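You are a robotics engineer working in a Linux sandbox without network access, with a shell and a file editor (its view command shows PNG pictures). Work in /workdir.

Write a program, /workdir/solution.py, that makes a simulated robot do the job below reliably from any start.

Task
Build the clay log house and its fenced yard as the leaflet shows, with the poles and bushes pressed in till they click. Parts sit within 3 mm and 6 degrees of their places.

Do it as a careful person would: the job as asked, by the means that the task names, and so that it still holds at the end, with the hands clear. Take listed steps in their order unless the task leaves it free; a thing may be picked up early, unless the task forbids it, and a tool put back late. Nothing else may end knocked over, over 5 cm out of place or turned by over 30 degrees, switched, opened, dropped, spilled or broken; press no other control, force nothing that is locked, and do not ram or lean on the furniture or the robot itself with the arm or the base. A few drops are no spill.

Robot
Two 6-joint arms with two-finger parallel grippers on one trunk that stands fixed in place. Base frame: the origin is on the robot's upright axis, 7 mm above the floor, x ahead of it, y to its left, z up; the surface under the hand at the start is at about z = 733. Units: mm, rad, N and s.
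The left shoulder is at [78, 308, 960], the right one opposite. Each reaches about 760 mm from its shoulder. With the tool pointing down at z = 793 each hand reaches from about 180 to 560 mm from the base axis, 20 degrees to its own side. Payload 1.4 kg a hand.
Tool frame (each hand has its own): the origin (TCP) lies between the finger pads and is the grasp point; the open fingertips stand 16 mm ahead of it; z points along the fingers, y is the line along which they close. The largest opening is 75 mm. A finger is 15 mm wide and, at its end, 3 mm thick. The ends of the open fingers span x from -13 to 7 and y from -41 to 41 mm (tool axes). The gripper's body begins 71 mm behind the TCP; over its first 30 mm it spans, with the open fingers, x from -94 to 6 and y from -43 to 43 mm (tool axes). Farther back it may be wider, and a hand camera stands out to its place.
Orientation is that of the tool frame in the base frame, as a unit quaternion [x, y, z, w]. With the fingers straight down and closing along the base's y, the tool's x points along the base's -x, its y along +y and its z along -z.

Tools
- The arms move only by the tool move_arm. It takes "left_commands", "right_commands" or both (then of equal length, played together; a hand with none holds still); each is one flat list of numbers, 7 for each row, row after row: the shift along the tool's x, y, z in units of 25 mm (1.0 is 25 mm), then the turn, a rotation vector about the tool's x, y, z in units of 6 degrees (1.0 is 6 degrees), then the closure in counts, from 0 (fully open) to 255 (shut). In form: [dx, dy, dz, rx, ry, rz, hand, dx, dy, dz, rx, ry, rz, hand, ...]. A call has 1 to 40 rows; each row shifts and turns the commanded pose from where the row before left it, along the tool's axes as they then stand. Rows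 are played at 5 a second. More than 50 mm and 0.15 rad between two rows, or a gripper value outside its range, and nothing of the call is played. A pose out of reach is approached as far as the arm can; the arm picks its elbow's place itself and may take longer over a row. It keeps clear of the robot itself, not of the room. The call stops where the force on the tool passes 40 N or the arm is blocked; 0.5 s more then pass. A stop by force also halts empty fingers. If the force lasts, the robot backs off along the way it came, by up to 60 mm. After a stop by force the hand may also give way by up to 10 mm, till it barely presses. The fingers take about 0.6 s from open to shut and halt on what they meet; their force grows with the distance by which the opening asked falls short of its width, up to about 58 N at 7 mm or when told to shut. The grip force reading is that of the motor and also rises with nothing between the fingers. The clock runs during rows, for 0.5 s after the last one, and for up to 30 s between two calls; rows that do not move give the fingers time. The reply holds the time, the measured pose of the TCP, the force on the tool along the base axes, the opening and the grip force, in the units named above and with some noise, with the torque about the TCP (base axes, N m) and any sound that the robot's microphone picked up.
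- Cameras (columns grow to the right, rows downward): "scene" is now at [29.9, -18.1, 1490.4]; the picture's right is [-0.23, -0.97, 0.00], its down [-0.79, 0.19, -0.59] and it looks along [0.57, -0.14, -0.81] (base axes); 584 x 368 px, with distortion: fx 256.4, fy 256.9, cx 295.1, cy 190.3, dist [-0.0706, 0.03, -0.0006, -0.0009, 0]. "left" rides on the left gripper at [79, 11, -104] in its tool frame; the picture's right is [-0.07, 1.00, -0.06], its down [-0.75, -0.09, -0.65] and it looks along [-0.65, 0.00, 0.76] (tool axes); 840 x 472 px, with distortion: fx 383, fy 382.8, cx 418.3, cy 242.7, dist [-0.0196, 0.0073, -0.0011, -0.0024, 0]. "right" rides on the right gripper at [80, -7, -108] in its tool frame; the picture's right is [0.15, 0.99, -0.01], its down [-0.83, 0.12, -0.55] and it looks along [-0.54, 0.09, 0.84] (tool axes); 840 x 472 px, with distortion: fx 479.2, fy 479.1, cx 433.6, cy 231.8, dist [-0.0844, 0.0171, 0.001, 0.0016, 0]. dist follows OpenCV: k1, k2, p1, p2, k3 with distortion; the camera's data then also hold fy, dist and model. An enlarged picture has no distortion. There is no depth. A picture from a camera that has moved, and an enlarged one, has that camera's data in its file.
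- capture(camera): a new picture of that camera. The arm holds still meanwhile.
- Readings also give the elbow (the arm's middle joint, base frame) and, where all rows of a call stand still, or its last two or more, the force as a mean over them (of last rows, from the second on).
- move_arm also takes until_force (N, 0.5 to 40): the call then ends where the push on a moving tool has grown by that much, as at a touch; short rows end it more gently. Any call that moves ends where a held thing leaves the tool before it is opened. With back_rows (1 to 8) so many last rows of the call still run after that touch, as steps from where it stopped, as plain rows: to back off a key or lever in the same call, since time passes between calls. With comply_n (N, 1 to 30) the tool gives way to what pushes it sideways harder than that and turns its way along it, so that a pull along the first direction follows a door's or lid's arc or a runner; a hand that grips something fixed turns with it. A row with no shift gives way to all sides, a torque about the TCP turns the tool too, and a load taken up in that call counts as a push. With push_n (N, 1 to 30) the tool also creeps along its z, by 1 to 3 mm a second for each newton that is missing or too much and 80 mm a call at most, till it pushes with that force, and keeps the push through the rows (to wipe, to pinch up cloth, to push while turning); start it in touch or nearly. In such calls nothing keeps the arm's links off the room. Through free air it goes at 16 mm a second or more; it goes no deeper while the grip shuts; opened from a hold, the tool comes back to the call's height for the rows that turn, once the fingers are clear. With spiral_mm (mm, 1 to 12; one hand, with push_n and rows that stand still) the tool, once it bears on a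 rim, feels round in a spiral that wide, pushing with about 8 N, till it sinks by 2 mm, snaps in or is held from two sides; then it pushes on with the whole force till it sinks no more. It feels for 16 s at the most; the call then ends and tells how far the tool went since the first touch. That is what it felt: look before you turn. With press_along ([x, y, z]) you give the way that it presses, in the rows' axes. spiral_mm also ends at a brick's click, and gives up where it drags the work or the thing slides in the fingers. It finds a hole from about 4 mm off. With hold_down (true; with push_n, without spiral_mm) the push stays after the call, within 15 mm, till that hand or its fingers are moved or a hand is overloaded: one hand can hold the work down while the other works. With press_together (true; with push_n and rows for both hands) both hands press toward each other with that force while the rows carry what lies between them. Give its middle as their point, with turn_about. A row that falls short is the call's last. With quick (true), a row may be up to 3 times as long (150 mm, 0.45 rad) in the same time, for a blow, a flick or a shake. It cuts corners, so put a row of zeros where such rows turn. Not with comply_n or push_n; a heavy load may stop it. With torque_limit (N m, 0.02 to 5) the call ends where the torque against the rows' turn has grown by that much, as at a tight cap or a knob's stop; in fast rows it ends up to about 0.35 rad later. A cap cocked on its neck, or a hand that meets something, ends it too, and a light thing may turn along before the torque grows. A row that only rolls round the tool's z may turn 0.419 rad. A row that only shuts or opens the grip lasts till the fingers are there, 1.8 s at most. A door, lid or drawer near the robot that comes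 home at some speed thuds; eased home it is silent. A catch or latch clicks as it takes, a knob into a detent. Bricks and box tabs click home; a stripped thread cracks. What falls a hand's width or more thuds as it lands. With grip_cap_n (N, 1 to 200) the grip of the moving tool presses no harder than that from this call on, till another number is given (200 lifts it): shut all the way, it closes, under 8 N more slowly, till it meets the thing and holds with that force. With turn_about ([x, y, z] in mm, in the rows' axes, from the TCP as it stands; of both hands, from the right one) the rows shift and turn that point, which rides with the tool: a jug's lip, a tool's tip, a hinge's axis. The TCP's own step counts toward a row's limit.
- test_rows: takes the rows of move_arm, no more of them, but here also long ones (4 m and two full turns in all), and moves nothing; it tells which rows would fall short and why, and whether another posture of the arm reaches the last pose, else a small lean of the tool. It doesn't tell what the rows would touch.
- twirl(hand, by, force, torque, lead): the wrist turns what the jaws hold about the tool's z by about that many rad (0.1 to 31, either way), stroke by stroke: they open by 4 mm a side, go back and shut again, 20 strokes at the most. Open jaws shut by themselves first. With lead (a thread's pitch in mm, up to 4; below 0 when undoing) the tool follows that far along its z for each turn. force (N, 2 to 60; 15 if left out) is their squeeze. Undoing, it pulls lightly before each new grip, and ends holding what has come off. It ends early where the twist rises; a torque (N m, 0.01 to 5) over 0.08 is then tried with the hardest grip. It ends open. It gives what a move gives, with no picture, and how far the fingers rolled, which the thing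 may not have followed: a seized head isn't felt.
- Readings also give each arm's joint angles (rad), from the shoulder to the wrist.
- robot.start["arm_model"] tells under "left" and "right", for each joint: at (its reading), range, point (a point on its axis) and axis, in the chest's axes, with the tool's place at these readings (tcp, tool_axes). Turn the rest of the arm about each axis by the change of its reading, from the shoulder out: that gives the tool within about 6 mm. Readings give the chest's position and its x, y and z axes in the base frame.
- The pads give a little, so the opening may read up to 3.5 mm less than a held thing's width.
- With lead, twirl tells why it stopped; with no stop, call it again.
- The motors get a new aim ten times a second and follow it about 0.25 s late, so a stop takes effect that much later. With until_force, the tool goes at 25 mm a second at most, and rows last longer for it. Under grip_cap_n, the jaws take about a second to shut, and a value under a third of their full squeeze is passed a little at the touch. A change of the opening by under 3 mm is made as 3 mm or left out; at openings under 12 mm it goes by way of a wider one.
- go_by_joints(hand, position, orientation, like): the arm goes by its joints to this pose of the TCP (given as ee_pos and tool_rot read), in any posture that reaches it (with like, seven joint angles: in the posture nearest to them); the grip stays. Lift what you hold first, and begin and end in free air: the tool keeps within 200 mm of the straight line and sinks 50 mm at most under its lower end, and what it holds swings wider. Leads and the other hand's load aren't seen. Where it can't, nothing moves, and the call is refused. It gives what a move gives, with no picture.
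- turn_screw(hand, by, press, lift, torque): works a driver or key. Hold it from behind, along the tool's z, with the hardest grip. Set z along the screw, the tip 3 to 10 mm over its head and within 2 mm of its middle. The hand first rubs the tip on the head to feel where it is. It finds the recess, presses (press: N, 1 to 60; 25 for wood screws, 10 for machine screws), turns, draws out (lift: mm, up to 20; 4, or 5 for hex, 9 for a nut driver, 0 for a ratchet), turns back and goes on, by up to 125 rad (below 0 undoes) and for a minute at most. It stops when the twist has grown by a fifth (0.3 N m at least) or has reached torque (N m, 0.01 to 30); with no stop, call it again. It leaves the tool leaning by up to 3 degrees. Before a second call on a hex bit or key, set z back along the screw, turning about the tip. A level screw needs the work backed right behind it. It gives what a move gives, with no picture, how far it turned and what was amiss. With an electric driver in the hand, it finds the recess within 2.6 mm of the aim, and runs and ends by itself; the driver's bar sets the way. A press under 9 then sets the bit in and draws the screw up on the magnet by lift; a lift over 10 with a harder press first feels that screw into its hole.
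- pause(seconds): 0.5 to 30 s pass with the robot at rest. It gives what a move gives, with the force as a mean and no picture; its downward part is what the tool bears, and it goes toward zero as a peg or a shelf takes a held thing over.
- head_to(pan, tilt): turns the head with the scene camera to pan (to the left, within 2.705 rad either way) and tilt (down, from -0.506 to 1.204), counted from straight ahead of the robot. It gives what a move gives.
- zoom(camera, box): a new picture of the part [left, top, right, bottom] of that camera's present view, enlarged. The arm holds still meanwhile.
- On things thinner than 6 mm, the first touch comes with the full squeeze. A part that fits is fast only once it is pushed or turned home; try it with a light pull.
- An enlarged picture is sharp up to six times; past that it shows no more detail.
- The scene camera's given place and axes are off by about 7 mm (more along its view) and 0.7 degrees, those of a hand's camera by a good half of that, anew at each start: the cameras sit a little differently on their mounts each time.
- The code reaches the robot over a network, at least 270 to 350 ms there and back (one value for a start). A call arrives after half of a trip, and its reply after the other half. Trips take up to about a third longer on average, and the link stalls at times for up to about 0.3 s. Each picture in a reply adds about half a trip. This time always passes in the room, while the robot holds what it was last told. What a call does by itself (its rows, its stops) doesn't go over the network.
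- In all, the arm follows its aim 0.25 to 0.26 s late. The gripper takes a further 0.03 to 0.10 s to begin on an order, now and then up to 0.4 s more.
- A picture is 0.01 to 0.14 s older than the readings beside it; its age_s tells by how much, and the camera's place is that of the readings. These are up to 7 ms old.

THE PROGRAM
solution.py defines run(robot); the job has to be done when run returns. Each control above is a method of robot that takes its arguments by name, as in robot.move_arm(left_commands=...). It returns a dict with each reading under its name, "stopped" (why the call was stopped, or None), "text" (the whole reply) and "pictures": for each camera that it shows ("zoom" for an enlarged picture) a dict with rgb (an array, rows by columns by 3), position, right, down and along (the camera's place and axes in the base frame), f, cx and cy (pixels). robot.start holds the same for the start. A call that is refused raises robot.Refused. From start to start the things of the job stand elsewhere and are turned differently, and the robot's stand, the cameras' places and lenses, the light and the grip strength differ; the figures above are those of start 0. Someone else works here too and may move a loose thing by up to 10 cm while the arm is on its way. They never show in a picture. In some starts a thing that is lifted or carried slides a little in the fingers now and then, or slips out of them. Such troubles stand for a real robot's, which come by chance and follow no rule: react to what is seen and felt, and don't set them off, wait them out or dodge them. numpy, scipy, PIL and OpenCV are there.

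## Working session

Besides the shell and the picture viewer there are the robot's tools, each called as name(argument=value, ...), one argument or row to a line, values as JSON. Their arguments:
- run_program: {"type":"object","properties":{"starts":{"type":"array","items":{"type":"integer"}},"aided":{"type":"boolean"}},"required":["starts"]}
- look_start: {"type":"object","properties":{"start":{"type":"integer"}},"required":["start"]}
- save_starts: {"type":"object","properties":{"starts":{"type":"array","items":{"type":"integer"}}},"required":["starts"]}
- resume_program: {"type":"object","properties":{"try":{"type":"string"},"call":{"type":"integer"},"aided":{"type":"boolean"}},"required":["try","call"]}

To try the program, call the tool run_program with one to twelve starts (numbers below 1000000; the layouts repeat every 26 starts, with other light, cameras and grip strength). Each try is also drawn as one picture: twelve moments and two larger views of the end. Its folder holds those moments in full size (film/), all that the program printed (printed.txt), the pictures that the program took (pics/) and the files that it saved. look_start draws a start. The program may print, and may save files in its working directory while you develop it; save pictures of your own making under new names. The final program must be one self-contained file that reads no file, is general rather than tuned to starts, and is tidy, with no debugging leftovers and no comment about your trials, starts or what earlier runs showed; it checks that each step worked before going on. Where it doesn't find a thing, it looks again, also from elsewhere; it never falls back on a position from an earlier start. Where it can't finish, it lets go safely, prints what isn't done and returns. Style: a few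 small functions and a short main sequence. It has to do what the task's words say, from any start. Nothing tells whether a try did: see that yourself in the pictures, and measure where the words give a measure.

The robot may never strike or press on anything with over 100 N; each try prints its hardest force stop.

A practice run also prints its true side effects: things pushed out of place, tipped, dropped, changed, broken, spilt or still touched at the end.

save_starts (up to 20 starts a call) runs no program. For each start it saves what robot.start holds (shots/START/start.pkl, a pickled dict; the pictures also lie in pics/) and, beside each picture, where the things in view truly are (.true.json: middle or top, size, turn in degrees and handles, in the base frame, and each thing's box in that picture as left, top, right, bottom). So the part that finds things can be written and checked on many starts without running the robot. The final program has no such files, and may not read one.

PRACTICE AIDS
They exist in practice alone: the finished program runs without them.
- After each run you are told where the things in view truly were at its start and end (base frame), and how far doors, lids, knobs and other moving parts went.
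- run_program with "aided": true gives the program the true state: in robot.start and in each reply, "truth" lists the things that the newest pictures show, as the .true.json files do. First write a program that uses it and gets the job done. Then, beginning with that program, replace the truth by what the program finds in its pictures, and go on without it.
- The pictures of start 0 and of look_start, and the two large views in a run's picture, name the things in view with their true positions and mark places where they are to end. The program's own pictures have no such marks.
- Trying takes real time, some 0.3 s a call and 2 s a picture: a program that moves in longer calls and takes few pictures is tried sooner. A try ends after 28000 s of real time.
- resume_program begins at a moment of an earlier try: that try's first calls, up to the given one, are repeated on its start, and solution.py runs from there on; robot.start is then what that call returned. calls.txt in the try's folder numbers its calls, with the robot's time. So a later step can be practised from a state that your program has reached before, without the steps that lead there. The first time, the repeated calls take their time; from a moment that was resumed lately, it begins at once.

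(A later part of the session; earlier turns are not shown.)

```bash
cd /workdir && cat src/c_views.py src/d_outlines.py
```

```text
# ---------------------------------------------------------------- pictures

class View:
    """A picture without distortion, with its lens matrix and its camera's pose."""

    def __init__(self, rgb, lens, pose):
        self.rgb, self.lens, self.pose = rgb, lens, pose
        self.cover = None

    @cached_property
    def colours(self):
        """Redness, blueness and, with less weight, brightness; shade changes them little."""
        return np.log(blur(self.rgb, 0.6) + 12) @ np.float32([[1, -1, 0], [0, -0.7, 0.7], [0.15, 0.2, 0.05]]).T

    def mask(self, pieces):
        image = np.zeros(self.rgb.shape[:2], np.uint8)
        for piece in pieces:
            if apply(inv(self.pose), piece)[:, 2].min() > 5:
                cv2.fillConvexPoly(image, cv2.convexHull(self.project(piece).round().astype(np.int32)), 1)
        return image

    def hide(self, pieces):
        """Marks what other things take up of the picture."""
        self.cover = cv2.dilate(self.mask(pieces), np.ones((5, 5)))

    def project(self, points):
        rays = apply(inv(self.pose), points) @ self.lens.T
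        return rays[..., :2] / np.maximum(rays[..., 2:], 5)

    def ray(self, pixels):
        pixels = np.asarray(pixels, float)
        return unit(np.insert(pixels, 2, 1, -1) @ inv(self.lens).T @ self.pose[:3, :3].T)

    def ground(self, point, height):
        """Where the line of sight through a point comes to a height."""
        sight = point - self.pose[:3, 3]
        return point + sight * (height - point[2]) / sight[2]

    def scale(self, point):
        """Pixels to the mm at a point."""
        return self.lens[0, 0] / max(apply(inv(self.pose), point)[2], 20)

    def flat(self, plane, half, step):
        """The picture laid onto a square of a plane, and the map from there to its own pixels."""
        grid = [[step, 0, -half], [0, step, -half], [0, 0, 1]]
        mapping = self.lens @ (inv(self.pose) @ plane)[:3, [0, 1, 3]] @ grid
        size = round(2 * half / step) + 1
        flags = cv2.INTER_LINEAR | cv2.WARP_INVERSE_MAP
        return cv2.warpPerspective(self.rgb, mapping, (size, size), flags=flags), mapping

    def locate(self, points, pixels, guess, level):
        """The pose, near a guess, of a board whose points show at these pixels; it lies about like the pose level."""
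        def misfits(change):
            pose = guess @ twist(change)
            return np.r_[(self.project(apply(pose, points)) - pixels).ravel(), 100 * pose[:3, 2] @ level[:3, :2]]

        return guess @ twist(least_squares(misfits, np.zeros(6), loss='soft_l1').x)


def as_view(picture):
    pose = shift(*picture['position'])
    pose[:3, :3] = Rotation.from_matrix(np.c_[picture['right'], picture['down'], picture['along']]).as_matrix()
    lens = np.array([[picture['f'], 0, picture['cx']], [0, picture['f'], picture['cy']], [0, 0, 1]])
    return View(picture['rgb'], lens, pose)


def enlarge(robot, camera, whole, point, times):
    """A new picture round a point, so many times larger than the camera's whole view."""
    size = np.array(robot.start['pictures'][camera]['rgb'].shape[1::-1])
    half = size / 2 / np.clip(times, 1, 6)
    middle = np.clip(whole.project(point), half, size - half)
    box = np.r_[middle - half, middle + half].round(2).tolist()
    return as_view(robot.zoom(camera=camera, box=box)['pictures']['zoom'])


def blur(image, sigma):
    return cv2.GaussianBlur(image.astype(np.float32), (0, 0), sigma)


def sample(image, pixels, outside=0):
    pixels = np.asarray(pixels, np.float32)
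    values = cv2.remap(image, pixels.reshape(len(pixels), -1, 2), None, cv2.INTER_LINEAR, borderValue=outside)
    return values.reshape(pixels.shape[:-1] + image.shape[2:])


def summit(scores):
    """Column and row of the highest score, to a fraction of a pixel."""
    inner = scores[1:-1, 1:-1]
    row, column = np.add(np.unravel_index(inner.argmax(), inner.shape), 1)
    before, top, after = np.c_[scores[row, column - 1:column + 2], scores[row - 1:row + 2, column]]
    return [column, row] + vertex(before, top, after)


def vertex(before, top, after):
    return np.clip((before - after) / (2 * np.minimum(before - 2 * top + after, -1e-6)), -1, 1)


def through(mapping, pixels):
    return cv2.perspectiveTransform(np.array([pixels], float), mapping)[0]


class Head:
    """The scene camera."""

    def __init__(self, robot):
        self.robot, self.correction = robot, np.eye(4)
        robot.head_to(pan=0, tilt=1.05)
        self.whole = self.overview()

    def overview(self):
        rows, columns = self.robot.start['pictures']['scene']['rgb'].shape[:2]
        return as_view(self.robot.zoom(camera='scene', box=[0, 0, columns, rows])['pictures']['zoom'])

    def look(self, point, times):
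        view = enlarge(self.robot, 'scene', self.whole, point, times)
        view.pose = self.correction @ view.pose
        return view

    def plan(self, height):
        whole = self.overview()
        whole.pose = self.correction @ whole.pose
        return plan_of(whole, lambda point: self.look(point, 4), height)


def plan_of(whole, look, height):
    """The table as if a camera looked straight down on it, at 1 mm a pixel, pieced together from enlarged pictures."""
    x, y, z = whole.pose[:3, 3]
    lens = np.array([[z - height, 0, 800 - y], [0, z - height, 880 - x], [0, 0, 1]])
    plan = View(None, lens, shift(x, y, z) @ turn('z', 90) @ DOWN)
    wide, _ = repaint(whole, plan)
    plan.rgb, best = wide.copy(), 0
    for point in product((270, 500, 720), (-520, -160, 200, 560), [height]):
        if sample(wide, plan.project([point])).any():
            tile, margin = repaint(look(point), plan)
            tile = np.dstack([matched(tile[..., k], wide[..., k], margin > 8) for k in range(3)])
            plan.rgb[margin > best] = tile[margin > best]
            best = np.maximum(best, margin)
    return plan


def repaint(view, plan):
    """A picture turned into the plan's, and how far each pixel lies from its border."""
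    mapping = view.lens @ view.pose[:3, :3].T @ plan.pose[:3, :3] @ inv(plan.lens)
    margin = cv2.distanceTransform(np.pad(np.ones(np.subtract(view.rgb.shape[:2], 4), np.uint8), 2), cv2.DIST_C, 3)
    flags = cv2.INTER_LINEAR | cv2.WARP_INVERSE_MAP
    return [cv2.warpPerspective(image, mapping, (1520, 730), flags=flags) for image in (view.rgb, margin)]


def matched(channel, model, where):
    """A colour channel, exposed like the model's."""
    gain = np.median((model[where] + 1.0) / (channel[where] + 1.0))
    return np.clip(channel * gain, 0, 255).astype(np.uint8)


# ---------------------------------------------------------------- the lawn

HOLES = np.array([(side * x, y, 0.0) for side in (-1, 1)
                  for x, y in ((62, -86), (24, -86), (82, -48), (42, -48), (82, 24), (82, 84))])
STONES = np.array([(1.5, -88, 0), (-1.5, -66, 0), (1.5, -44, 0), (-1.5, -22, 0)])
DOWELS = np.array([(x, y, 0.0) for x in (-42, 42) for y in (5, 71)])
GRAIN = 0.4  # mm a pixel in maps of the lawn


def speckles(rgb):
    light = np.log(rgb[..., :2].sum(2) + 20.0)
    return np.clip(blur(light, 0.8) - blur(light, 3), -0.15, 0.15)


def spot_lawn(view):
    """Roughly where the lawn's top is: the greenest square, with its stones to the front."""
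    plane, half, step = shift(450, 0, 755), 400, 2
    rgb = view.flat(plane, half, step)[0] + 10.0
    green = blur(np.log(rgb[..., 1] / rgb[..., 0]) + 0.3 * np.log(rgb[..., 1] / rgb[..., 2]), 1.5)
    _, level, _, (column, row) = cv2.minMaxLoc(cv2.blur(green, (75, 75)))
    mask = (green > (level + np.median(green)) / 2).astype(np.uint8)
    labels = cv2.connectedComponents(cv2.morphologyEx(mask, cv2.MORPH_OPEN, np.ones((9, 9))))[1]
    counts = np.bincount(labels[max(row - 30, 0):row + 30, max(column - 30, 0):column + 30].ravel(), minlength=2)
    middle, size, angle = cv2.minAreaRect(np.argwhere(labels == counts[1:].argmax() + 1)[:, ::-1])
    if not 160 < step * min(size) <= step * max(size) < 250:
        raise Trouble('the lawn is not in sight')
    poses = [plane @ shift(*np.multiply(middle, step) - half) @ turn('z', angle + k) for k in (0, 90, 180, 270)]
    spots = [((apply(inv(plane) @ pose, STONES) + half) / step).round().astype(int) for pose in poses]
    return poses[np.argmin([green[at[:, 1], at[:, 0]].mean() for at in spots])]


class Lawn(Thing):
    """The lawn's pose, and the pattern of its grass by which any picture of it is located."""

    def __init__(self, head):
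        super().__init__('lawn', spot_lawn(head.whole))
        view = head.look(self.pose[:3, 3], 5.5)
        self.pose = spot_lawn(view)
        for reach in (20, 6, 3):
            self.pose = self.by_holes(view, reach)
        self.pattern = speckles(view.flat(self.pose, 100, GRAIN)[0])

    def by_holes(self, view, reach):
        rgb, mapping = view.flat(self.pose, 120, GRAIN)
        shade = np.clip(rgb[..., 1] / cv2.medianBlur(rgb[..., 1], 51).clip(1), 0.45, 0.9).astype(np.float32)
        hole = blur(np.hypot(*np.mgrid[-14:15, -14:15]) > 3.35 / GRAIN, 1)
        scores = cv2.matchTemplate(shade, hole, cv2.TM_CCOEFF_NORMED)
        corners = ((HOLES[:, :2] + 120) / GRAIN).round().astype(int) - 14 - reach
        found = [summit(scores[j:j + 2 * reach + 1, i:i + 2 * reach + 1]) + (i + 14, j + 14) for i, j in corners]
        pose = self.agreed(view, HOLES, found, mapping, self.pose, 3, 7)
        if pose is None:
            raise Trouble("the lawn's holes are not in sight")
        return pose

    def agreed(self, view, points, found, mapping, guess, slack, quorum):
        """The pose on which most of the matches agree, or None."""
        if len(points) < quorum:
            return None
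        points, found = np.array(points, float), np.array(found, float)
        good = cv2.findHomography(points[:, :2] / GRAIN, found, cv2.RANSAC, slack, maxIters=5000)[1].ravel() > 0
        if good.sum() < quorum or np.linalg.eigvalsh(np.cov(points[good, :2].T))[0] < 40:
            return None
        return view.locate(points[good], through(mapping, found[good]), guess, self.pose)

    def by_patches(self, view, guess, reach, slack):
        rgb, mapping = view.flat(guess, 100 + reach * GRAIN, GRAIN)
        seen, points, found = speckles(rgb), [], []
        for j, i in product(range(6, 464, 19), range(18, 452, 18)):
            patch = self.pattern[j:j + 33, i:i + 33]
            scores = cv2.matchTemplate(seen[j:j + 33 + 2 * reach, i:i + 33 + 2 * reach], patch, cv2.TM_CCOEFF_NORMED)
            if patch.std() > 0.015 and 0.55 < scores[1:-1, 1:-1].max() < 0.999:
                points.append(((i + 16) * GRAIN - 100, (j + 16) * GRAIN - 100, 0))
                found.append(summit(scores) + (i + 16, j + 16))
        return self.agreed(view, points, found, mapping, guess, slack, 16)

    def by_keypoints(self, view):
        rgb, mapping = view.flat(self.pose, 260, GRAIN)
        sift = cv2.SIFT_create(8000)
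        (known, marks), (seen, candidates) = [sift.detectAndCompute((128 + 800 * image).astype(np.uint8), None)
                                              for image in (self.pattern, speckles(rgb))]
        if len(seen) < 20:
            return None
        pairs = [a for a, b in cv2.BFMatcher().knnMatch(marks, candidates, 2) if a.distance < 0.8 * b.distance]
        points = [(*np.multiply(known[pair.queryIdx].pt, GRAIN) - 100, 0) for pair in pairs]
        return self.agreed(view, points, [seen[pair.trainIdx].pt for pair in pairs], mapping, self.pose, 4, 10)

    def seen_in(self, view):
        """The lawn's pose as this picture has it, or None."""
        pose = self.by_patches(view, self.pose, 20, 2)
        if pose is None:
            pose = self.by_keypoints(view)
        for reach, slack in ((8, 2), (3, 1)):
            pose = None if pose is None else self.by_patches(view, pose, reach, slack)
        return pose


# ---------------------------------------------------------------- finding shapes by their outlines

def outline(view, kind, pose, spacing):
    """Points along a shape's outline in a picture, with their outward directions there and their stuff."""
    stuffs = np.array([k for k, pieces in enumerate(SHAPES[kind].values()) for _ in pieces])
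    scale, points, normals, owners, hulls = view.scale(pose[:3, 3]), [], [], [], []
    for owner, corners in enumerate(pieces_of(kind, pose)):
        pixels = view.project(corners)
        order = cv2.convexHull(pixels.astype(np.float32), returnPoints=False).ravel()
        sides = pixels[np.roll(order, -1)] - pixels[order]
        run = np.cumsum([0, *norm(sides, axis=1)])
        share, side = np.modf(np.interp(np.arange(1e-3, run[-1], spacing * scale), run, range(len(run))))
        side, outward = side.astype(int), unit(sides[:, ::-1] * (1, -1))
        start, end = corners[order[side]], corners[np.roll(order, -1)[side]]
        points.append(start + share[:, None] * (end - start))
        normals.append(outward[side])
        owners += [owner] * len(side)
        hulls.append((outward, (outward * pixels[order]).sum(1)))
    points, normals, owners = np.vstack(points), np.vstack(normals), np.array(owners)
    beside, free = view.project(points) + 0.8 * scale * normals, np.ones(len(points), bool)
    for owner, (outward, levels) in enumerate(hulls):
        free &= ((beside @ outward.T - levels).max(1) > 0.1 * scale) | (stuffs[owners] > stuffs[owner])
    return points[free], normals[free], stuffs[owners[free]]


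@lru_cache(4)
def edge_field(view, shrink, pixel):
    """The direction of the edge at each pixel of the shrunken picture, as a vector at the doubled angle."""
    colours = blur(cv2.resize(view.colours, None, fx=shrink, fy=shrink, interpolation=cv2.INTER_AREA), 0.6)
    down, right = np.gradient(colours, pixel, axis=(0, 1))
    field = np.dstack([(right ** 2 - down ** 2).sum(2), 2 * (right * down).sum(2)])
    field /= (right ** 2 + down ** 2).sum(2, keepdims=True) + 0.018 ** 2
    return field.astype(np.float32)


def sweep(view, kind, poses, reach, pixel):
    """Slides the outline from each pose by up to so many mm; gives for each the best score, with its pose."""
    shrink = 1 / pixel / view.scale(poses[0][:3, 3])
    field, steps, found = edge_field(view, shrink, pixel).copy(), int(reach / pixel) + 1, []
    field[cv2.resize(view.cover, field.shape[1::-1]) > 0] = 0
    for pose in poses:
        points, normals, _ = outline(view, kind, pose, pixel)
        pixels = (view.project(points) * shrink + (shrink - 1) / 2).round().astype(int)
        low, size = pixels.min(0), np.ptp(pixels, axis=0) + 1
        template = np.zeros((size[1], size[0], 2), np.float32)
        np.add.at(template, tuple((pixels - low).T[::-1]), np.c_[normals ** 2 @ (1, -1), 2 * normals.prod(1)])
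        start = np.clip(low - steps, -size // 2, field.shape[1::-1])
        span = np.maximum(np.minimum(low + steps, field.shape[1::-1] - size // 2) - start, 2) + size
        window = cv2.warpAffine(field, np.c_[np.eye(2), -start], span.tolist(), flags=cv2.INTER_NEAREST)
        scores = cv2.matchTemplate(window, template, cv2.TM_CCORR) / len(points)
        sight = points.mean(0) - view.pose[:3, 3]
        ray = view.ray(view.project(points.mean(0)) + (start + summit(scores) - low) / shrink)
        found.append((scores.max(), shift(*ray * (sight[2] / ray[2] if ray[2] < -0.3 else norm(sight)) - sight) @ pose))
    return found


def best_first(options):
    return sorted(options, key=lambda option: -option[0])


def search(view, kind, poses, reach, pixel=1.5):
    return best_first(sweep(view, kind, poses, reach, pixel))


def edges_near(view, kind, pose, floor, reach):
    """For each point of the visible outline, how far outside it the shape's colour ends, and how clearly."""
    scale = view.scale(pose[:3, 3])
    points, normals, stuffs = outline(view, kind, pose, 1.2)
    pixels = view.project(points)
    free = (points[:, 2] > floor) & (sample(view.cover, pixels + normals * scale, 1) == 0)
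    points, normals, stuffs, pixels = points[free], normals[free], stuffs[free], pixels[free]
    if len(points) == 0:
        return points, normals, np.zeros(0), np.zeros(0)
    step = max(0.2, 0.5 / scale)
    count = int(reach / step) + 5
    offsets = step * np.arange(-count, count + 1)
    profiles = sample(view.colours, pixels[:, None] + scale * offsets[:, None] * normals[:, None])
    unlike = np.zeros(profiles.shape[:2])
    for stuff in set(stuffs):
        own = profiles[stuffs == stuff]
        inner = own[:, abs(offsets + 1.5).argmin()]
        tones = np.array_split(inner[inner[:, 0].argsort()], 3 if list(SHAPES[kind])[stuff] == 'roses' else 1)
        unlike[stuffs == stuff] = np.min([norm(own - np.median(tone, 0), axis=2) for tone in tones if len(tone)], 0)
    rise = unlike[:, 5:-1] - unlike[:, 1:-5]
    before, top, after = rise[:, :-2], rise[:, 1:-1].clip(0), rise[:, 2:]
    clear = (top >= np.maximum(before, after)) * top / (top + 0.08) / (1 + (unlike[:, :-8] / 0.4) ** 2)
    best = np.arange(len(points)), (clear / (1 + (offsets[4:-4] / reach) ** 2)).argmax(1)
    return points, normals, offsets[4:-4][best[1]] + step * vertex(before[best], top[best], after[best]), clear[best]


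def fit(views, kind, guess, spread, floor=0, reaches=(4, 3, 2, 1.5)):
    """The pose that best suits the pictures and a guess with this spread, and how much of the outline shows."""
    pose, firmness = guess, np.diag(1.0 / np.square(spread))
    for reach in reaches:
        slopes, offsets, clear = [], [], []
        for view in views:
            points, normals, gaps, strengths = edges_near(view, kind, pose, floor, reach)
            own = apply(inv(pose), points)
            moves = [view.project(apply(pose @ twist(0.01 * axis), own)) - view.project(points) for axis in np.eye(6)]
            slopes.append((moves * normals).sum(2).T / 0.01 / view.scale(pose[:3, 3]))
            offsets.append(gaps)
            clear.append(strengths)
        slopes, offsets, clear = np.vstack(slopes), np.concatenate(offsets), np.concatenate(clear)
        change, pull = np.zeros(6), firmness @ untwist(inv(pose) @ guess)
        for slack in reach * np.array([1, 0.5, 0.35, 0.35]):
            weighted = slopes.T * clear / (1 + ((offsets - slopes @ change) / slack) ** 2) ** 2 * 2
            change = np.linalg.solve(weighted @ slopes + firmness, weighted @ offsets + pull)
        pose = pose @ twist(change)
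    return (clear * (abs(offsets - slopes @ change) < 1)).sum() / (len(clear) + 10), pose


def rose_hearts(view, middle):
    """The pixels of the pale dots amid red that show round a point, the clearest first."""
    scale, angles = view.scale(middle), np.radians(np.arange(0, 360, 30))
    pale = blur(np.log(view.rgb[..., 2] + 20.0), 0.6 * scale)
    dots = pale - blur(pale, 1.5 * scale)
    peaks = np.argwhere(((dots == cv2.dilate(dots, np.ones((9, 9)))) & (dots > 0.12))[1:-1, 1:-1])[:, ::-1] + 1
    found = []
    for column, row in peaks[norm(peaks - view.project(middle), axis=1) < 28 * scale]:
        petals = sample(view.colours, (column, row) + 1.9 * scale * np.c_[np.cos(angles), np.sin(angles)])[:, 0]
        if np.percentile(petals, 75) > view.colours[row, column, 0] + 0.4:
            found.append((dots[row, column], summit(dots[row - 1:row + 2, column - 1:column + 2]) + (column - 1, row - 1)))
    return np.array([pixel for _, pixel in best_first(found)[:10]]).reshape(-1, 2)


def bush_in(view, guess, spread):
    """How well a bush shows near a guess, and its pose by the pattern of its roses."""
    def misses(pose):
        roses = apply(pose @ BALL_MIDDLE, ROSES)
        facing = unit(ROSES) @ unit(apply(inv(pose @ BALL_MIDDLE), view.pose[:3, 3]))
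        gaps = (view.project(roses)[:, None] - hearts) / view.scale(middle)
        return gaps[range(len(ROSES)), norm(gaps, axis=2).argmin(1)], (2.5 * facing - 0.75).clip(0, 1)

    def misfits(change):
        gaps, shown = misses(rough @ twist(change))
        return np.r_[(gaps.T * shown).ravel() / 0.05, ((rough @ twist(change) @ BALL_MIDDLE)[:3, 3] - middle) / spread]

    middle = (guess @ BALL_MIDDLE)[:3, 3]
    hearts, options = rose_hearts(view, middle), [(0, guess)]
    triples = [three for three in map(np.array, permutations(hearts, 3)) if np.ptp(three, axis=0).max() < 13 * view.scale(middle)]
    for three, corners in product(triples, ([0, 1, 3], [1, 2, 3], [2, 3, 4])):
        for turned, shifted in zip(*cv2.solveP3P(ROSES[corners], three, view.lens, None, cv2.SOLVEPNP_AP3P)[1:]):
            pose = view.pose @ twist(np.r_[shifted, np.degrees(turned)].ravel())
            if norm(pose[:3, 3] - middle) < 40:
                gaps, shown = misses(pose @ inv(BALL_MIDDLE))
                options.append((shown @ np.interp(norm(gaps, axis=1), (0, 1), (0.1, -0.05)), pose @ inv(BALL_MIDDLE)))
    score, rough = best_first(options)[0]
    if score < 0.15:
        return 0, guess
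    pose = rough @ twist(least_squares(misfits, np.zeros(6), loss='cauchy', f_scale=2).x) @ BALL_MIDDLE
    axis = np.cross(guess[:3, 2], pose[:3, 2])
    tilt = unit(axis) * np.degrees(np.arctan2(norm(axis), guess[:3, 2] @ pose[:3, 2]))
    return score, nudged(guess @ BALL_MIDDLE, np.r_[pose[:3, 3] - middle, tilt]) @ inv(BALL_MIDDLE)
```

```bash
cd /workdir && cat src/e_arm.py src/f_survey.py
```

```text
# ---------------------------------------------------------------- the arms

UPPER_ARM, FOREARM, FOREARM_BEND, WRIST = 264, 252.24, 0.2402, 74
HAND, CAMERA = shift(44, 0, 166.3), (85, 0, -115)
JOINT_LOW = np.array([-2.58, -1.53, 0.3, -1.53, 0.04, -2.05])
JOINT_HIGH = np.array([3.0, 2.05, 3.05, 1.53, 3.1, 2.05])
STIFFNESS = np.array([80e3, 80e3, 80e3, 10e3, 10e3, 10e3])  # N mm / rad
LAG = np.array([0.005, 0.013, 0.006, 0.006, 0.010, 0.007])  # by which friction holds the joints back
RUN_UP = np.array([0.012, 0, 0.012, 0.025, 0.025, 0.025])  # which gets them all moving
PLAY = np.array([0.0015, 0.004, 0.002, 0.008, 0.008, 0.005])  # within which it is of no use to correct them


class Arm:
    """One arm with its gripper and camera. Poses and angles are the true ones unless they are called read."""

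    def __init__(self, robot, name):
        self.robot, self.name = robot, name
        self.side = 1 if name == 'right' else -1
        self.shoulder = self.read_shoulder = np.array([60, -300 * self.side, 960.0])
        self.offsets = np.zeros(6)
        self.opening = 75
        self.note(robot.start)
        self.command = self.read
        camera = as_view(robot.start['pictures'][name])
        self.lens = camera.lens
        self.mount = self.read_mount = inv(self.read) @ camera.pose

    def links(self, angles):
        """The shoulder, the elbow and the two wrist joints."""
        slopes = np.cumsum(angles[1:4]) - [0, FOREARM_BEND, 0]
        steps = np.c_[np.sin(slopes), np.zeros(3), np.cos(slopes)] * [[UPPER_ARM], [FOREARM], [WRIST]]
        swing = turn('z', np.degrees(self.side * angles[0]))
        return self.shoulder + apply(swing, np.cumsum([(20, 0, 0), *steps], 0))

    def forward(self, angles):
        swing, *pitches, lean, roll = np.degrees(angles)
        wrist = shift(*self.links(angles)[-1]) @ turn('z', self.side * swing) @ turn('y', sum(pitches))
        return wrist @ turn('x', self.side * (lean - 90)) @ turn('z', self.side * roll) @ HAND

    def inverse(self, pose):
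        """The joint angles for a pose; one that is too far off is drawn in at its height."""
        x, y, z = apply(pose, -HAND[:3, 3]) - self.shoulder
        axes = turn('z', -heading((x, y))) @ pose
        pitch = np.arctan2(axes[0, 2], axes[2, 2]) % (2 * np.pi)
        up = np.clip(z - WRIST * np.cos(pitch), -500, 500)
        out = min(np.hypot(x, y) - 20 - WRIST * np.sin(pitch), np.sqrt(513 ** 2 - up ** 2))
        bend = np.arccos(max((out ** 2 + up ** 2 - UPPER_ARM ** 2 - FOREARM ** 2) / (2 * UPPER_ARM * FOREARM), -1))
        upper = np.arctan2(out, up) - np.arctan2(FOREARM * np.sin(bend), UPPER_ARM + FOREARM * np.cos(bend))
        lean, roll = -np.arcsin(np.clip(axes[1, 2], -1, 1)), np.arctan2(axes[1, 0], axes[1, 1])
        return np.array([self.side * np.arctan2(y, x), upper, bend + FOREARM_BEND,
                         pitch - upper - bend - FOREARM_BEND, np.pi / 2 + self.side * lean, self.side * roll])

    def slack(self, pose):
        """How many mm a pose lies within the arm's reach; a joint's limit counts like a lever of 200 mm."""
        angles = self.inverse(pose)
        links = self.links(angles)
        stretch = 506 - norm(links[2] - links[0]) - norm(links[3] - apply(pose, -HAND[:3, 3]))
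        spare = norm(np.linspace(links[0], links[1], 9) - apply(pose, CAMERA), axis=1).min() - 85
        return min(stretch, spare, 200 * (np.minimum(angles - JOINT_LOW, JOINT_HIGH - angles).min() - 0.08))

    def jacobian(self, angles, held=np.eye(4)):
        """How a pose that rides with the tool is nudged by each joint."""
        here = self.forward(angles) @ held
        return np.array([difference(self.forward(angles + step) @ held, here) for step in 1e-5 * np.eye(6)]).T / 1e-5

    def adjust(self, errors):
        """Takes on the errors of the six joints (degrees), of the camera's mount (a twist) and of the shoulder."""
        self.offsets, self.mount = np.radians(errors[:6]), self.read_mount @ twist(errors[6:12])
        change = self.read_shoulder + errors[12:] - self.shoulder
        self.shoulder = self.shoulder + change
        self.read, self.command = shift(*change) @ self.read, shift(*change) @ self.command

    def note(self, reply):
        self.reply = reply
        self.read = self.forward(np.delete(reply[self.name + '_joint angles'], 2))
        self.read[:3, 3] = reply[self.name + '_ee_pos'] + self.shoulder - self.read_shoulder
        self.width = reply[self.name + '_grip_width']

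    @property
    def angles(self):
        return self.inverse(self.read) + self.offsets

    @property
    def pose(self):
        return self.forward(self.angles)

    @property
    def aim(self):
        """The joint angles last commanded."""
        return self.inverse(self.command) + self.offsets

    def jump(self, angles):
        """Goes quickly by the joints through free air."""
        target = self.forward(angles - self.offsets)
        position = target[:3, 3] - self.shoulder + self.read_shoulder
        try:
            self.note(self.robot.go_by_joints(hand=self.name, position=position.tolist(),
                                              orientation=Rotation.from_matrix(target[:3, :3]).as_quat().tolist(),
                                              like=np.insert(angles - self.offsets, 2, 0).tolist()))
            self.command = target
        except self.robot.Refused:
            self.play([angles])
        self.heed()

    def heed(self):
        if self.reply['stopped'] or 'out of reach' in self.reply['text']:
            self.command = self.read
            raise Trouble(self.reply['stopped']) if self.reply['stopped'] else Stuck(f'the {self.name} arm falls short')

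    def play(self, path, **options):
        """Goes through a list of joint angles, one row each, or more where a step is too long for one."""
        rows = []
        for last, angles in zip([self.aim, *path], path):
            for count in range(2, 200):
                poses = [self.forward(between - self.offsets) for between in np.linspace(last, angles, count)[1:]]
                steps = np.array([untwist(inv(a) @ b) for a, b in zip([self.command, *poses], poses)])
                if norm(steps[:, :3], axis=1).max() < 48 and norm(steps[:, 3:], axis=1).max() < 8.4:
                    break
            rows += [[*step[:3] / 25, *step[3:] / 6, round(255 * (1 - self.opening / 75))] for step in steps]
            self.command = poses[-1]
        for first in range(0, len(rows), 40):
            commands = {self.name + '_commands': np.ravel(rows[first:first + 40]).tolist()}
            self.note(self.robot.move_arm(**commands, **options))
            self.heed()

    def leading(self, angles):
        """The command that takes the joints to these angles against their friction."""
        way = np.sign(angles - self.angles)
        lead = way * np.clip((self.aim - self.angles) * way, LAG, 3 * LAG)
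        return np.where(abs(angles - self.angles) > PLAY, angles + lead, self.aim)

    def straining(self, angles, force):
        """What has to be added to the command for the soft joints to exert a force."""
        return np.array(force) @ self.jacobian(angles, shift(z=12))[:3] / STIFFNESS

    def line(self, start, goal, step, force=(0, 0, 0)):
        """Commands for a straight way, so many mm a row, at whose end the tool exerts a force."""
        change = difference(goal, start)
        shares = np.linspace(0, 1, int(max(norm(change) / step, norm(force) / 5)) + 2)
        path = np.array([self.inverse(nudged(start, change * share)) for share in shares])
        lead = LAG * np.clip(np.diff(path, axis=0) * len(path) / 0.01, -1, 1)
        return list(path[1:] + lead + np.outer(shares[1:], self.straining(path[-1], force)))

    def slide(self, goal, step=15, force=(0, 0, 0)):
        self.play(self.line(self.pose, goal, step, force))

    def settle(self, goal, within):
        """Corrects the tool's pose till it is within so many mm and degrees."""
        for _ in range(3):
            if (abs(difference(goal, self.pose)) > within).any():
                self.play([self.leading(self.inverse(goal))])

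    def stroke(self, goal, length):
        """Comes straight down to a pose, always with the same run-up, so that the joints trail alike each time."""
        path = [self.inverse(shift(z=height) @ goal) for height in np.arange(0, length + 13, 4)[::-1]]
        run_up = RUN_UP * np.sign(path[0] - path[-1] + 1e-3)
        self.jump(path[0] + run_up)
        self.play([path[1] + run_up / 2, *path[3:]])

    def set_jaws(self, opening):
        """Takes the strain off the arm, then moves the fingers."""
        strain = abs(self.aim - self.angles).max()
        if strain > 0.03:
            self.play(list(np.linspace(self.aim, self.angles, int(strain / 0.06) + 2)[1:]))
        self.opening = min(opening, 75)
        self.play([self.aim])

    def haul(self, way, force):
        """Drags or pushes something over the table, with the force that it turns out to need."""
        start, way = self.pose, np.append(way, 0)
        force = force * unit(way)
        for share in [*np.linspace(0, 1, int(norm(way) / 25) + 2)[1:], 1]:
            goal = shift(*share * way) @ start
            angles = self.inverse(goal)
            self.play(list(np.linspace(self.aim, angles + self.straining(angles, force), 5)[1:]))
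            force = np.clip(force + 0.12 * difference(goal, self.pose)[:3], -22, 22)

    def look(self, point, radius):
        """A new picture that shows so many mm round a point."""
        whole = View(None, self.lens, self.pose @ self.mount)
        view = enlarge(self.robot, self.name, whole, point, self.lens[1, 2] / radius / whole.scale(point))
        self.read = shift(*self.shoulder - self.read_shoulder) @ view.pose @ inv(self.read_mount)
        view.pose = self.pose @ self.mount
        return view

    def gazing(self, point, distance, bearing, dip, roll=0):
        """The tool's pose from which the camera sees a point beyond the fingers, along a bearing and downward."""
        camera = shift(*point) @ turn('z', bearing - 90) @ turn('x', -90 - dip) @ shift(z=-distance)
        return camera @ turn('z', 180 + roll) @ turn('x', -10) @ inv(self.mount)

    @property
    def parked(self):
        return shift(330, self.shoulder[1], 1190) @ turn('y', -48) @ DOWN

    def rise(self):
        self.jump(self.inverse(self.parked))


# ---------------------------------------------------------------- calibration

FINGERTIPS = np.array([(6.3, -39, 15.7), (6.3, 39, 15.7)])


def fingertip_rays(views, tool):
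    """The directions, in the camera's axes, of the tips of the open fingers, which alone are dull in all views."""
    light = np.max([blur(2.0 * view.rgb.max(2) - view.rgb.min(2), 1) for view in views], 0)
    view, rays = views[-1], []
    for tip, flank in zip(view.project(apply(tool, FINGERTIPS)), view.project(apply(tool, FINGERTIPS - (6, 0, 10)))):
        along = unit(tip - flank)
        offset = np.dstack(np.mgrid[:light.shape[0], :light.shape[1]][::-1]) - tip
        near = norm(offset, axis=2) < 0.17 * view.lens[0, 0]
        dark = near & (light < np.percentile(light[near], (2, 50)) @ (0.6, 0.4))
        labels = cv2.connectedComponents(dark.astype(np.uint8))[1]
        finger = offset[labels == np.bincount(labels[dark]).argmax()]
        front = (finger @ along).max()
        end = finger[finger @ along > front - 0.005 * view.lens[0, 0]].mean(0)
        rays.append(view.ray(tip + end + along * (front - end @ along)) @ view.pose[:3, :3])
    return np.array(rays)


def varied_postures(arm, point, count):
    """Postures, as unlike as may be, in which the arm looks at a point from high over the table's middle."""
    postures = []
    for x, y, z, roll in product((170, 250, 330, 410), (-30, 50, 130, 210, 290), (1000, 1070, 1140), (-60, -20, 20, 60)):
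        sight = point - (x, -arm.side * y, z)
        dip = np.degrees(np.arcsin(-unit(sight)[2]))
        pose = arm.gazing(point, norm(sight), heading(sight), dip, roll)
        angles = arm.inverse(pose)
        if dip > 35 and pose[2, 3] > 910 and arm.slack(pose) > 5 and abs(arm.links(angles)[:, 1]).max() < 340:
            postures.append(angles)
    chosen = [arm.aim]
    for _ in range(count):
        chosen.append(max(postures, key=lambda angles: norm((angles - chosen) * (2, 2, 1, 1, 1, 0.4), axis=1).min()))
    return sorted(chosen[1:], key=lambda angles: angles[5])


def sightings(arm, lawn):
    """Joint readings, each with the lawn's pose in the camera's frame, and the directions of the fingertips."""
    found, tips = [], []
    for number, angles in enumerate(varied_postures(arm, lawn.pose[:3, 3], 9)):
        arm.jump(angles)
        view = arm.look(lawn.pose[:3, 3], 140)
        seen = lawn.seen_in(view)
        if seen is not None:
            found.append((arm.angles, inv(view.pose) @ seen))
        if number % 3 == 2:
            tips.append(arm.look(apply(arm.pose, FINGERTIPS.mean(0)), 38))
    if len(found) < 4:
        raise Trouble(f'the {arm.name} camera does not make out the lawn')
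    rays = fingertip_rays(tips, arm.pose)
    arm.rise()
    return found, rays


def calibrate(arms, head, lawn):
    """Finds the errors of the joints' readings and of the cameras' places, with the lawn's true pose."""
    data = [sightings(arm, lawn) for arm in arms]
    by_head, level = lawn.pose, upright(lawn.pose)

    def misfits(values):
        lawn.pose = level @ shift(*values[30:33]) @ turn('z', values[33])
        out = [values[30:] / (10, 10, 10, 0.8)]
        for arm, (found, rays), errors in zip(arms, data, values[:30].reshape(2, 15)):
            arm.adjust(errors)
            out.append(errors / np.repeat((3, 6, 0.3, 8, 1.5), (6, 3, 3, 2, 1)))
            out.append((unit(apply(inv(arm.mount), FINGERTIPS)) - rays).ravel() / 0.002)
            out += [difference(arm.forward(angles + arm.offsets), lawn.pose @ inv(arm.mount @ seen))
                    / np.repeat((1, 0.2), 3) for angles, seen in found]
        return np.concatenate(out)

    rough = least_squares(misfits, np.zeros(34), loss='soft_l1', f_scale=3, ftol=1e-3).x
    misfits(least_squares(misfits, rough, loss='cauchy', f_scale=3, ftol=1e-4).x)
    head.correction = lawn.pose @ inv(by_head)


# ---------------------------------------------------------------- what lies on the table

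def colour_doubt(view, thing, floor, grass):
    """How far the colours within a thing's outline are from what they should be; grass is the lawn's colour."""
    def area(pieces):
        return view.mask([np.maximum(apply(thing.pose, piece), (-np.inf, -np.inf, floor)) for piece in pieces])

    covered, doubts = view.cover.copy(), []
    for stuff, pieces in reversed(SHAPES[thing.kind].items()):
        colours = view.colours[cv2.erode(area(pieces), np.ones((3, 3))) > covered]
        covered |= area(pieces)
        if len(colours) < 100 * view.scale(thing.pose[:3, 3]) ** 2:
            continue
        tone, (greenest, reddest) = np.median(colours, 0), np.percentile(colours[:, 0], (3, 97))
        doubts.append(0 if grass is None else norm((tone - grass)[::2] - np.clip((tone - grass)[::2], *TONES[stuff])))
        if stuff == 'roses' or thing.kind == 'window wall':
            doubts.append(max(0, 0.6 - (reddest - greenest)))
        elif stuff == 'clay':
            doubts.append(max(0, (norm(colours - tone, axis=1) > 0.25).mean() - 0.08, tone[0] - greenest - 0.45))
        if thing.kind == 'doorway wall':
            gap = view.colours[area(logs(-11, 11, 0, 1, 2)) > cv2.dilate(covered, np.ones((3, 3)))]
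            doubts.append(0.5 * max(0, (norm(gap - tone, axis=1) < 0.2).sum() / (len(gap) + 10) - 0.4))
    return sum(doubts or [1])


def rated(views, kind, guess, spread, floor=0, grass=None):
    """How well a part suits the pictures near a guess, in outline and colours, and the part as fitted."""
    score, pose = fit(views, kind, guess, spread, floor)
    thing = Thing(kind, pose)
    facing = max(views, key=lambda view: abs(unit(apply(inv(pose), view.pose[:3, 3]))[1]))
    return score / (1 + (colour_doubt(facing, thing, floor, grass) / 0.15) ** 2), thing


def paper_and_cloth(plan):
    """Marks what is as white as the leaflet, or blue, with the print between."""
    far = plan.rgb[:230, 400:1200, 2]
    white = np.median(plan.colours[:230, 400:1200][far >= np.percentile(far, 85)], 0)
    pale = (plan.colours[..., 0] < white[0] + 0.06) & (plan.colours[..., 1] > white[1] - 0.1) & (plan.cover == 0)
    pale = cv2.morphologyEx(pale.astype(np.uint8), cv2.MORPH_OPEN, np.ones((7, 7)))
    return cv2.dilate(cv2.morphologyEx(pale, cv2.MORPH_CLOSE, np.ones((81, 81))), np.ones((9, 9)))


def table_top(plan):
    """Marks the table, as far as it has the colour that it has round the boards."""
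    colours, away = blur(plan.colours, 3), cv2.distanceTransform(1 - plan.cover, cv2.DIST_L2, 3)
    alike = (norm(colours - np.median(colours[abs(away - 40) < 30], 0), axis=2) < 0.09) & (away < 280)
    alike = cv2.morphologyEx(alike.astype(np.uint8), cv2.MORPH_OPEN, np.ones((15, 15))) | (away < 30)
    labels = cv2.connectedComponents(alike)[1]
    corners = cv2.convexHull(np.argwhere(labels == np.median(labels[away == 0]))[:, ::-1].astype(np.int32))
    return cv2.fillConvexPoly(np.zeros_like(plan.cover), corners, 1)


def find_room_wall(plan, height):
    """The wall that rises at the table's left edge."""
    ahead, across = np.mgrid[-200:200:8, 370:800:2]
    best = (0.04, 800, 0)
    for slope in np.arange(-0.4, 0.4, 0.008):
        points = np.dstack([500 + ahead, np.minimum(across + slope * ahead, 795), np.full(ahead.shape, height)])
        strips = sample(plan.colours, plan.project(points))
        steps = np.percentile(norm(strips[:, 3:] - strips[:, :-3], axis=2), 20, axis=0)
        best = max(best, (steps.max(), across[0, steps.argmax() + 1], slope))
    return Thing('room wall', shift(500, best[1], height) @ turn('z', heading((1, best[2]))))


def find_rack(plan, kind, height):
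    turns = range(0, 180 if kind == 'wall rack' else 360, 2)
    rough = search(plan, kind, [shift(480, 0, height) @ turn('z', yaw) for yaw in turns], 700, 3)[0][1]
    poses = [rough @ turn('z', flip + yaw / 2) for flip in (0, 180) for yaw in range(-4, 5)]
    return Thing(kind, search(plan, kind, poses, 8)[0][1])


def rack_near(view, rack):
    """A rack's pose, not far from where it is thought to be, or None."""
    score, pose = search(view, rack.kind, [rack.pose @ turn('z', yaw / 2) for yaw in range(-50, 51)], 50)[0]
    DBG(' rack', score, difference(pose, rack.pose))
    return pose if score > 0.3 else None


def find_seated(plan, racks, wanted, grass):
    """Those of the wanted parts that stand in the racks."""
    options, found = [], []
    for rack in racks:
        for kinds, seat in SEATS[rack.kind]:
            play, spread = (16, (4, 1, 0.5, 4, 0.5, 1)) if kinds == WALLS else (2, (1, 1, 0.5, 1, 1, 1))
            options += [rated([plan], kind, search(plan, kind, [rack.pose @ seat], play)[0][1], spread,
                              rack.pose[2, 3] + RACK_TOP + 1, grass) for kind in set(kinds) & set(wanted)]
    for score, part in best_first(options):
        free = all(norm(part.pose[:3, 3] - other.pose[:3, 3]) > 35 for other in found)
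        if score > 0.25 and free and [other.kind for other in found].count(part.kind) < wanted.count(part.kind):
            found.append(part)
    return found


def find_loose(plan, kind, rests, height, grass):
    """The likeliest place where a part of this kind lies about in one of these poses, with its score."""
    found, kept = [], []
    for x, y in product(range(250, 740, 160), range(-560, 700, 160)):
        found += search(plan, kind, [shift(x, y, height + 6) @ rest for rest in rests], 85, 2)[:2]
    for _, pose in best_first(found):
        if len(kept) < 10 and all(norm(difference(pose, other)) > 20 for other in kept):
            kept.append(pose)
    return best_first(rated([plan], kind, pose, (5, 5, 6, 4, 4, 5), 0, grass) for pose in kept)[0]


class Scene:
    """What is known of the table: the lawn with what is built on it, the racks and the parts that still wait."""

    def __init__(self, head, hands, lawn):
        self.head, self.hands, self.lawn = head, hands, lawn
        self.height = lawn.pose[2, 3] - LAWN_THICKNESS
        self.built, self.racks, self.parts, self.table = [], [], [], 0
        self.latest, self.phantoms = None, []  # the part last dealt with; finds that a closer look has disproved
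        self.margin = 15  # by how many mm things should lie within reach
        self.fixtures = [Thing('table', shift(z=self.height)), Thing('trunk', np.eye(4)), Thing('neck', np.eye(4))]

    @property
    def house(self):
        dowels = [('dowel', shift(*foot)) for foot in DOWELS]
        return [self.lawn] + [Thing(kind, self.lawn.pose @ place) for kind, place in dowels + self.built]

    @property
    def things(self):
        return self.fixtures + self.house + self.racks + self.parts

    @property
    def missing(self):
        known = [kind for kind, _ in self.built] + [part.kind for part in self.parts]
        known += [hand.load.kind for hand in self.hands if hand.load]
        return list((Counter(KIT) - Counter(known)).elements())

    def support(self, points):
        """The height of the table or the board under each point."""
        rises = [thickness * (abs(apply(inv(board.pose), points))[..., :2] < HALVES[board.kind]).all(-1)
                 for board, thickness in zip([self.lawn, *self.racks], (LAWN_THICKNESS, RACK_TOP, RACK_TOP))]
        return self.height + np.max(rises, 0)

    def riders(self, board):
        return [part for part in self.parts if (abs(apply(inv(board.pose), part.middle))[:2] < HALVES[board.kind]).all()]

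    def move(self, board, pose):
        """Notes that a board has gone to another place, with what is on it."""
        change = shift(z=(board.pose - pose)[2, 3]) @ upright(pose) @ inv(board.pose)
        for thing in [*self.riders(board), board]:
            thing.pose = change @ thing.pose

    def track(self, board):
        """Looks where a board is now."""
        for times in (4.5, 3):
            view = self.head.look(board.pose[:3, 3], times)
            view.hide(all_pieces(self.house + self.fixtures[1:2]))
            seen = board.seen_in(view) if board is self.lawn else rack_near(view, board)
            if seen is not None:
                return self.move(board, seen)
        raise Lost(f'the {board.kind} is not in sight')

    def survey(self, kept=()):
        """Finds the boards anew, and the parts except these."""
        self.track(self.lawn)
        self.racks, self.parts = [], list(kept)
        self.read(self.head.plan(self.height))
        SURVEYED(self)

    def read(self, plan):
        self.fixtures[3:] = self.fixtures[3:] or [find_room_wall(plan, self.height)]
        for kind in SEATS:
            plan.hide(all_pieces(self.house + self.racks))
            self.racks.append(find_rack(plan, kind, self.height))
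        plan.hide(all_pieces(self.house + self.racks))
        self.plan, self.paper = plan, paper_and_cloth(plan)
        self.table = self.table | table_top(plan)
        self.gather(plan, ['roof half'], self.paper, False)
        self.parts += find_seated(plan, self.racks, self.missing, self.grass(plan))
        self.gather(plan, STANDING, self.paper, False)
        self.gather(plan, FALLEN, self.paper, True)

    def grass(self, plan):
        colours = plan.colours[(plan.mask(self.lawn.pieces) > plan.mask(all_pieces(self.house[1:]))) & plan.rgb.any(2)]
        return np.median(colours, 0) if len(colours) else None

    def gather(self, plan, kinds, ignored, fallen):
        """Looks for the missing parts of these kinds anywhere in a plan, standing or fallen over."""
        for kind in kinds:
            rests = attitudes(kind, FALLEN[kind], 6) if fallen else [turn('z', yaw) for yaw in STANDING[kind]]
            while True:
                plan.hide(all_pieces(self.house[fallen:] + self.parts + self.phantoms + self.fixtures[1:2]))
                plan.cover |= ignored
                if kind not in self.missing:
                    break
                score, part = find_loose(plan, kind, rests, self.height, self.grass(plan))
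                DBG(' loose', kind, fallen, score, part.middle)
                if score < 0.17:
                    break
                if kind == 'bush':
                    part.pose = shift(*(part.pose @ BALL_MIDDLE)[:3, 3] - (0, 0, 12)) @ BALL_LYING
                points = np.vstack(part.pieces)
                part.pose[:3, 3] = plan.ground(part.pose[:3, 3], part.pose[2, 3] + (self.support(points) - points[:, 2]).max())
                self.parts.append(part)
```

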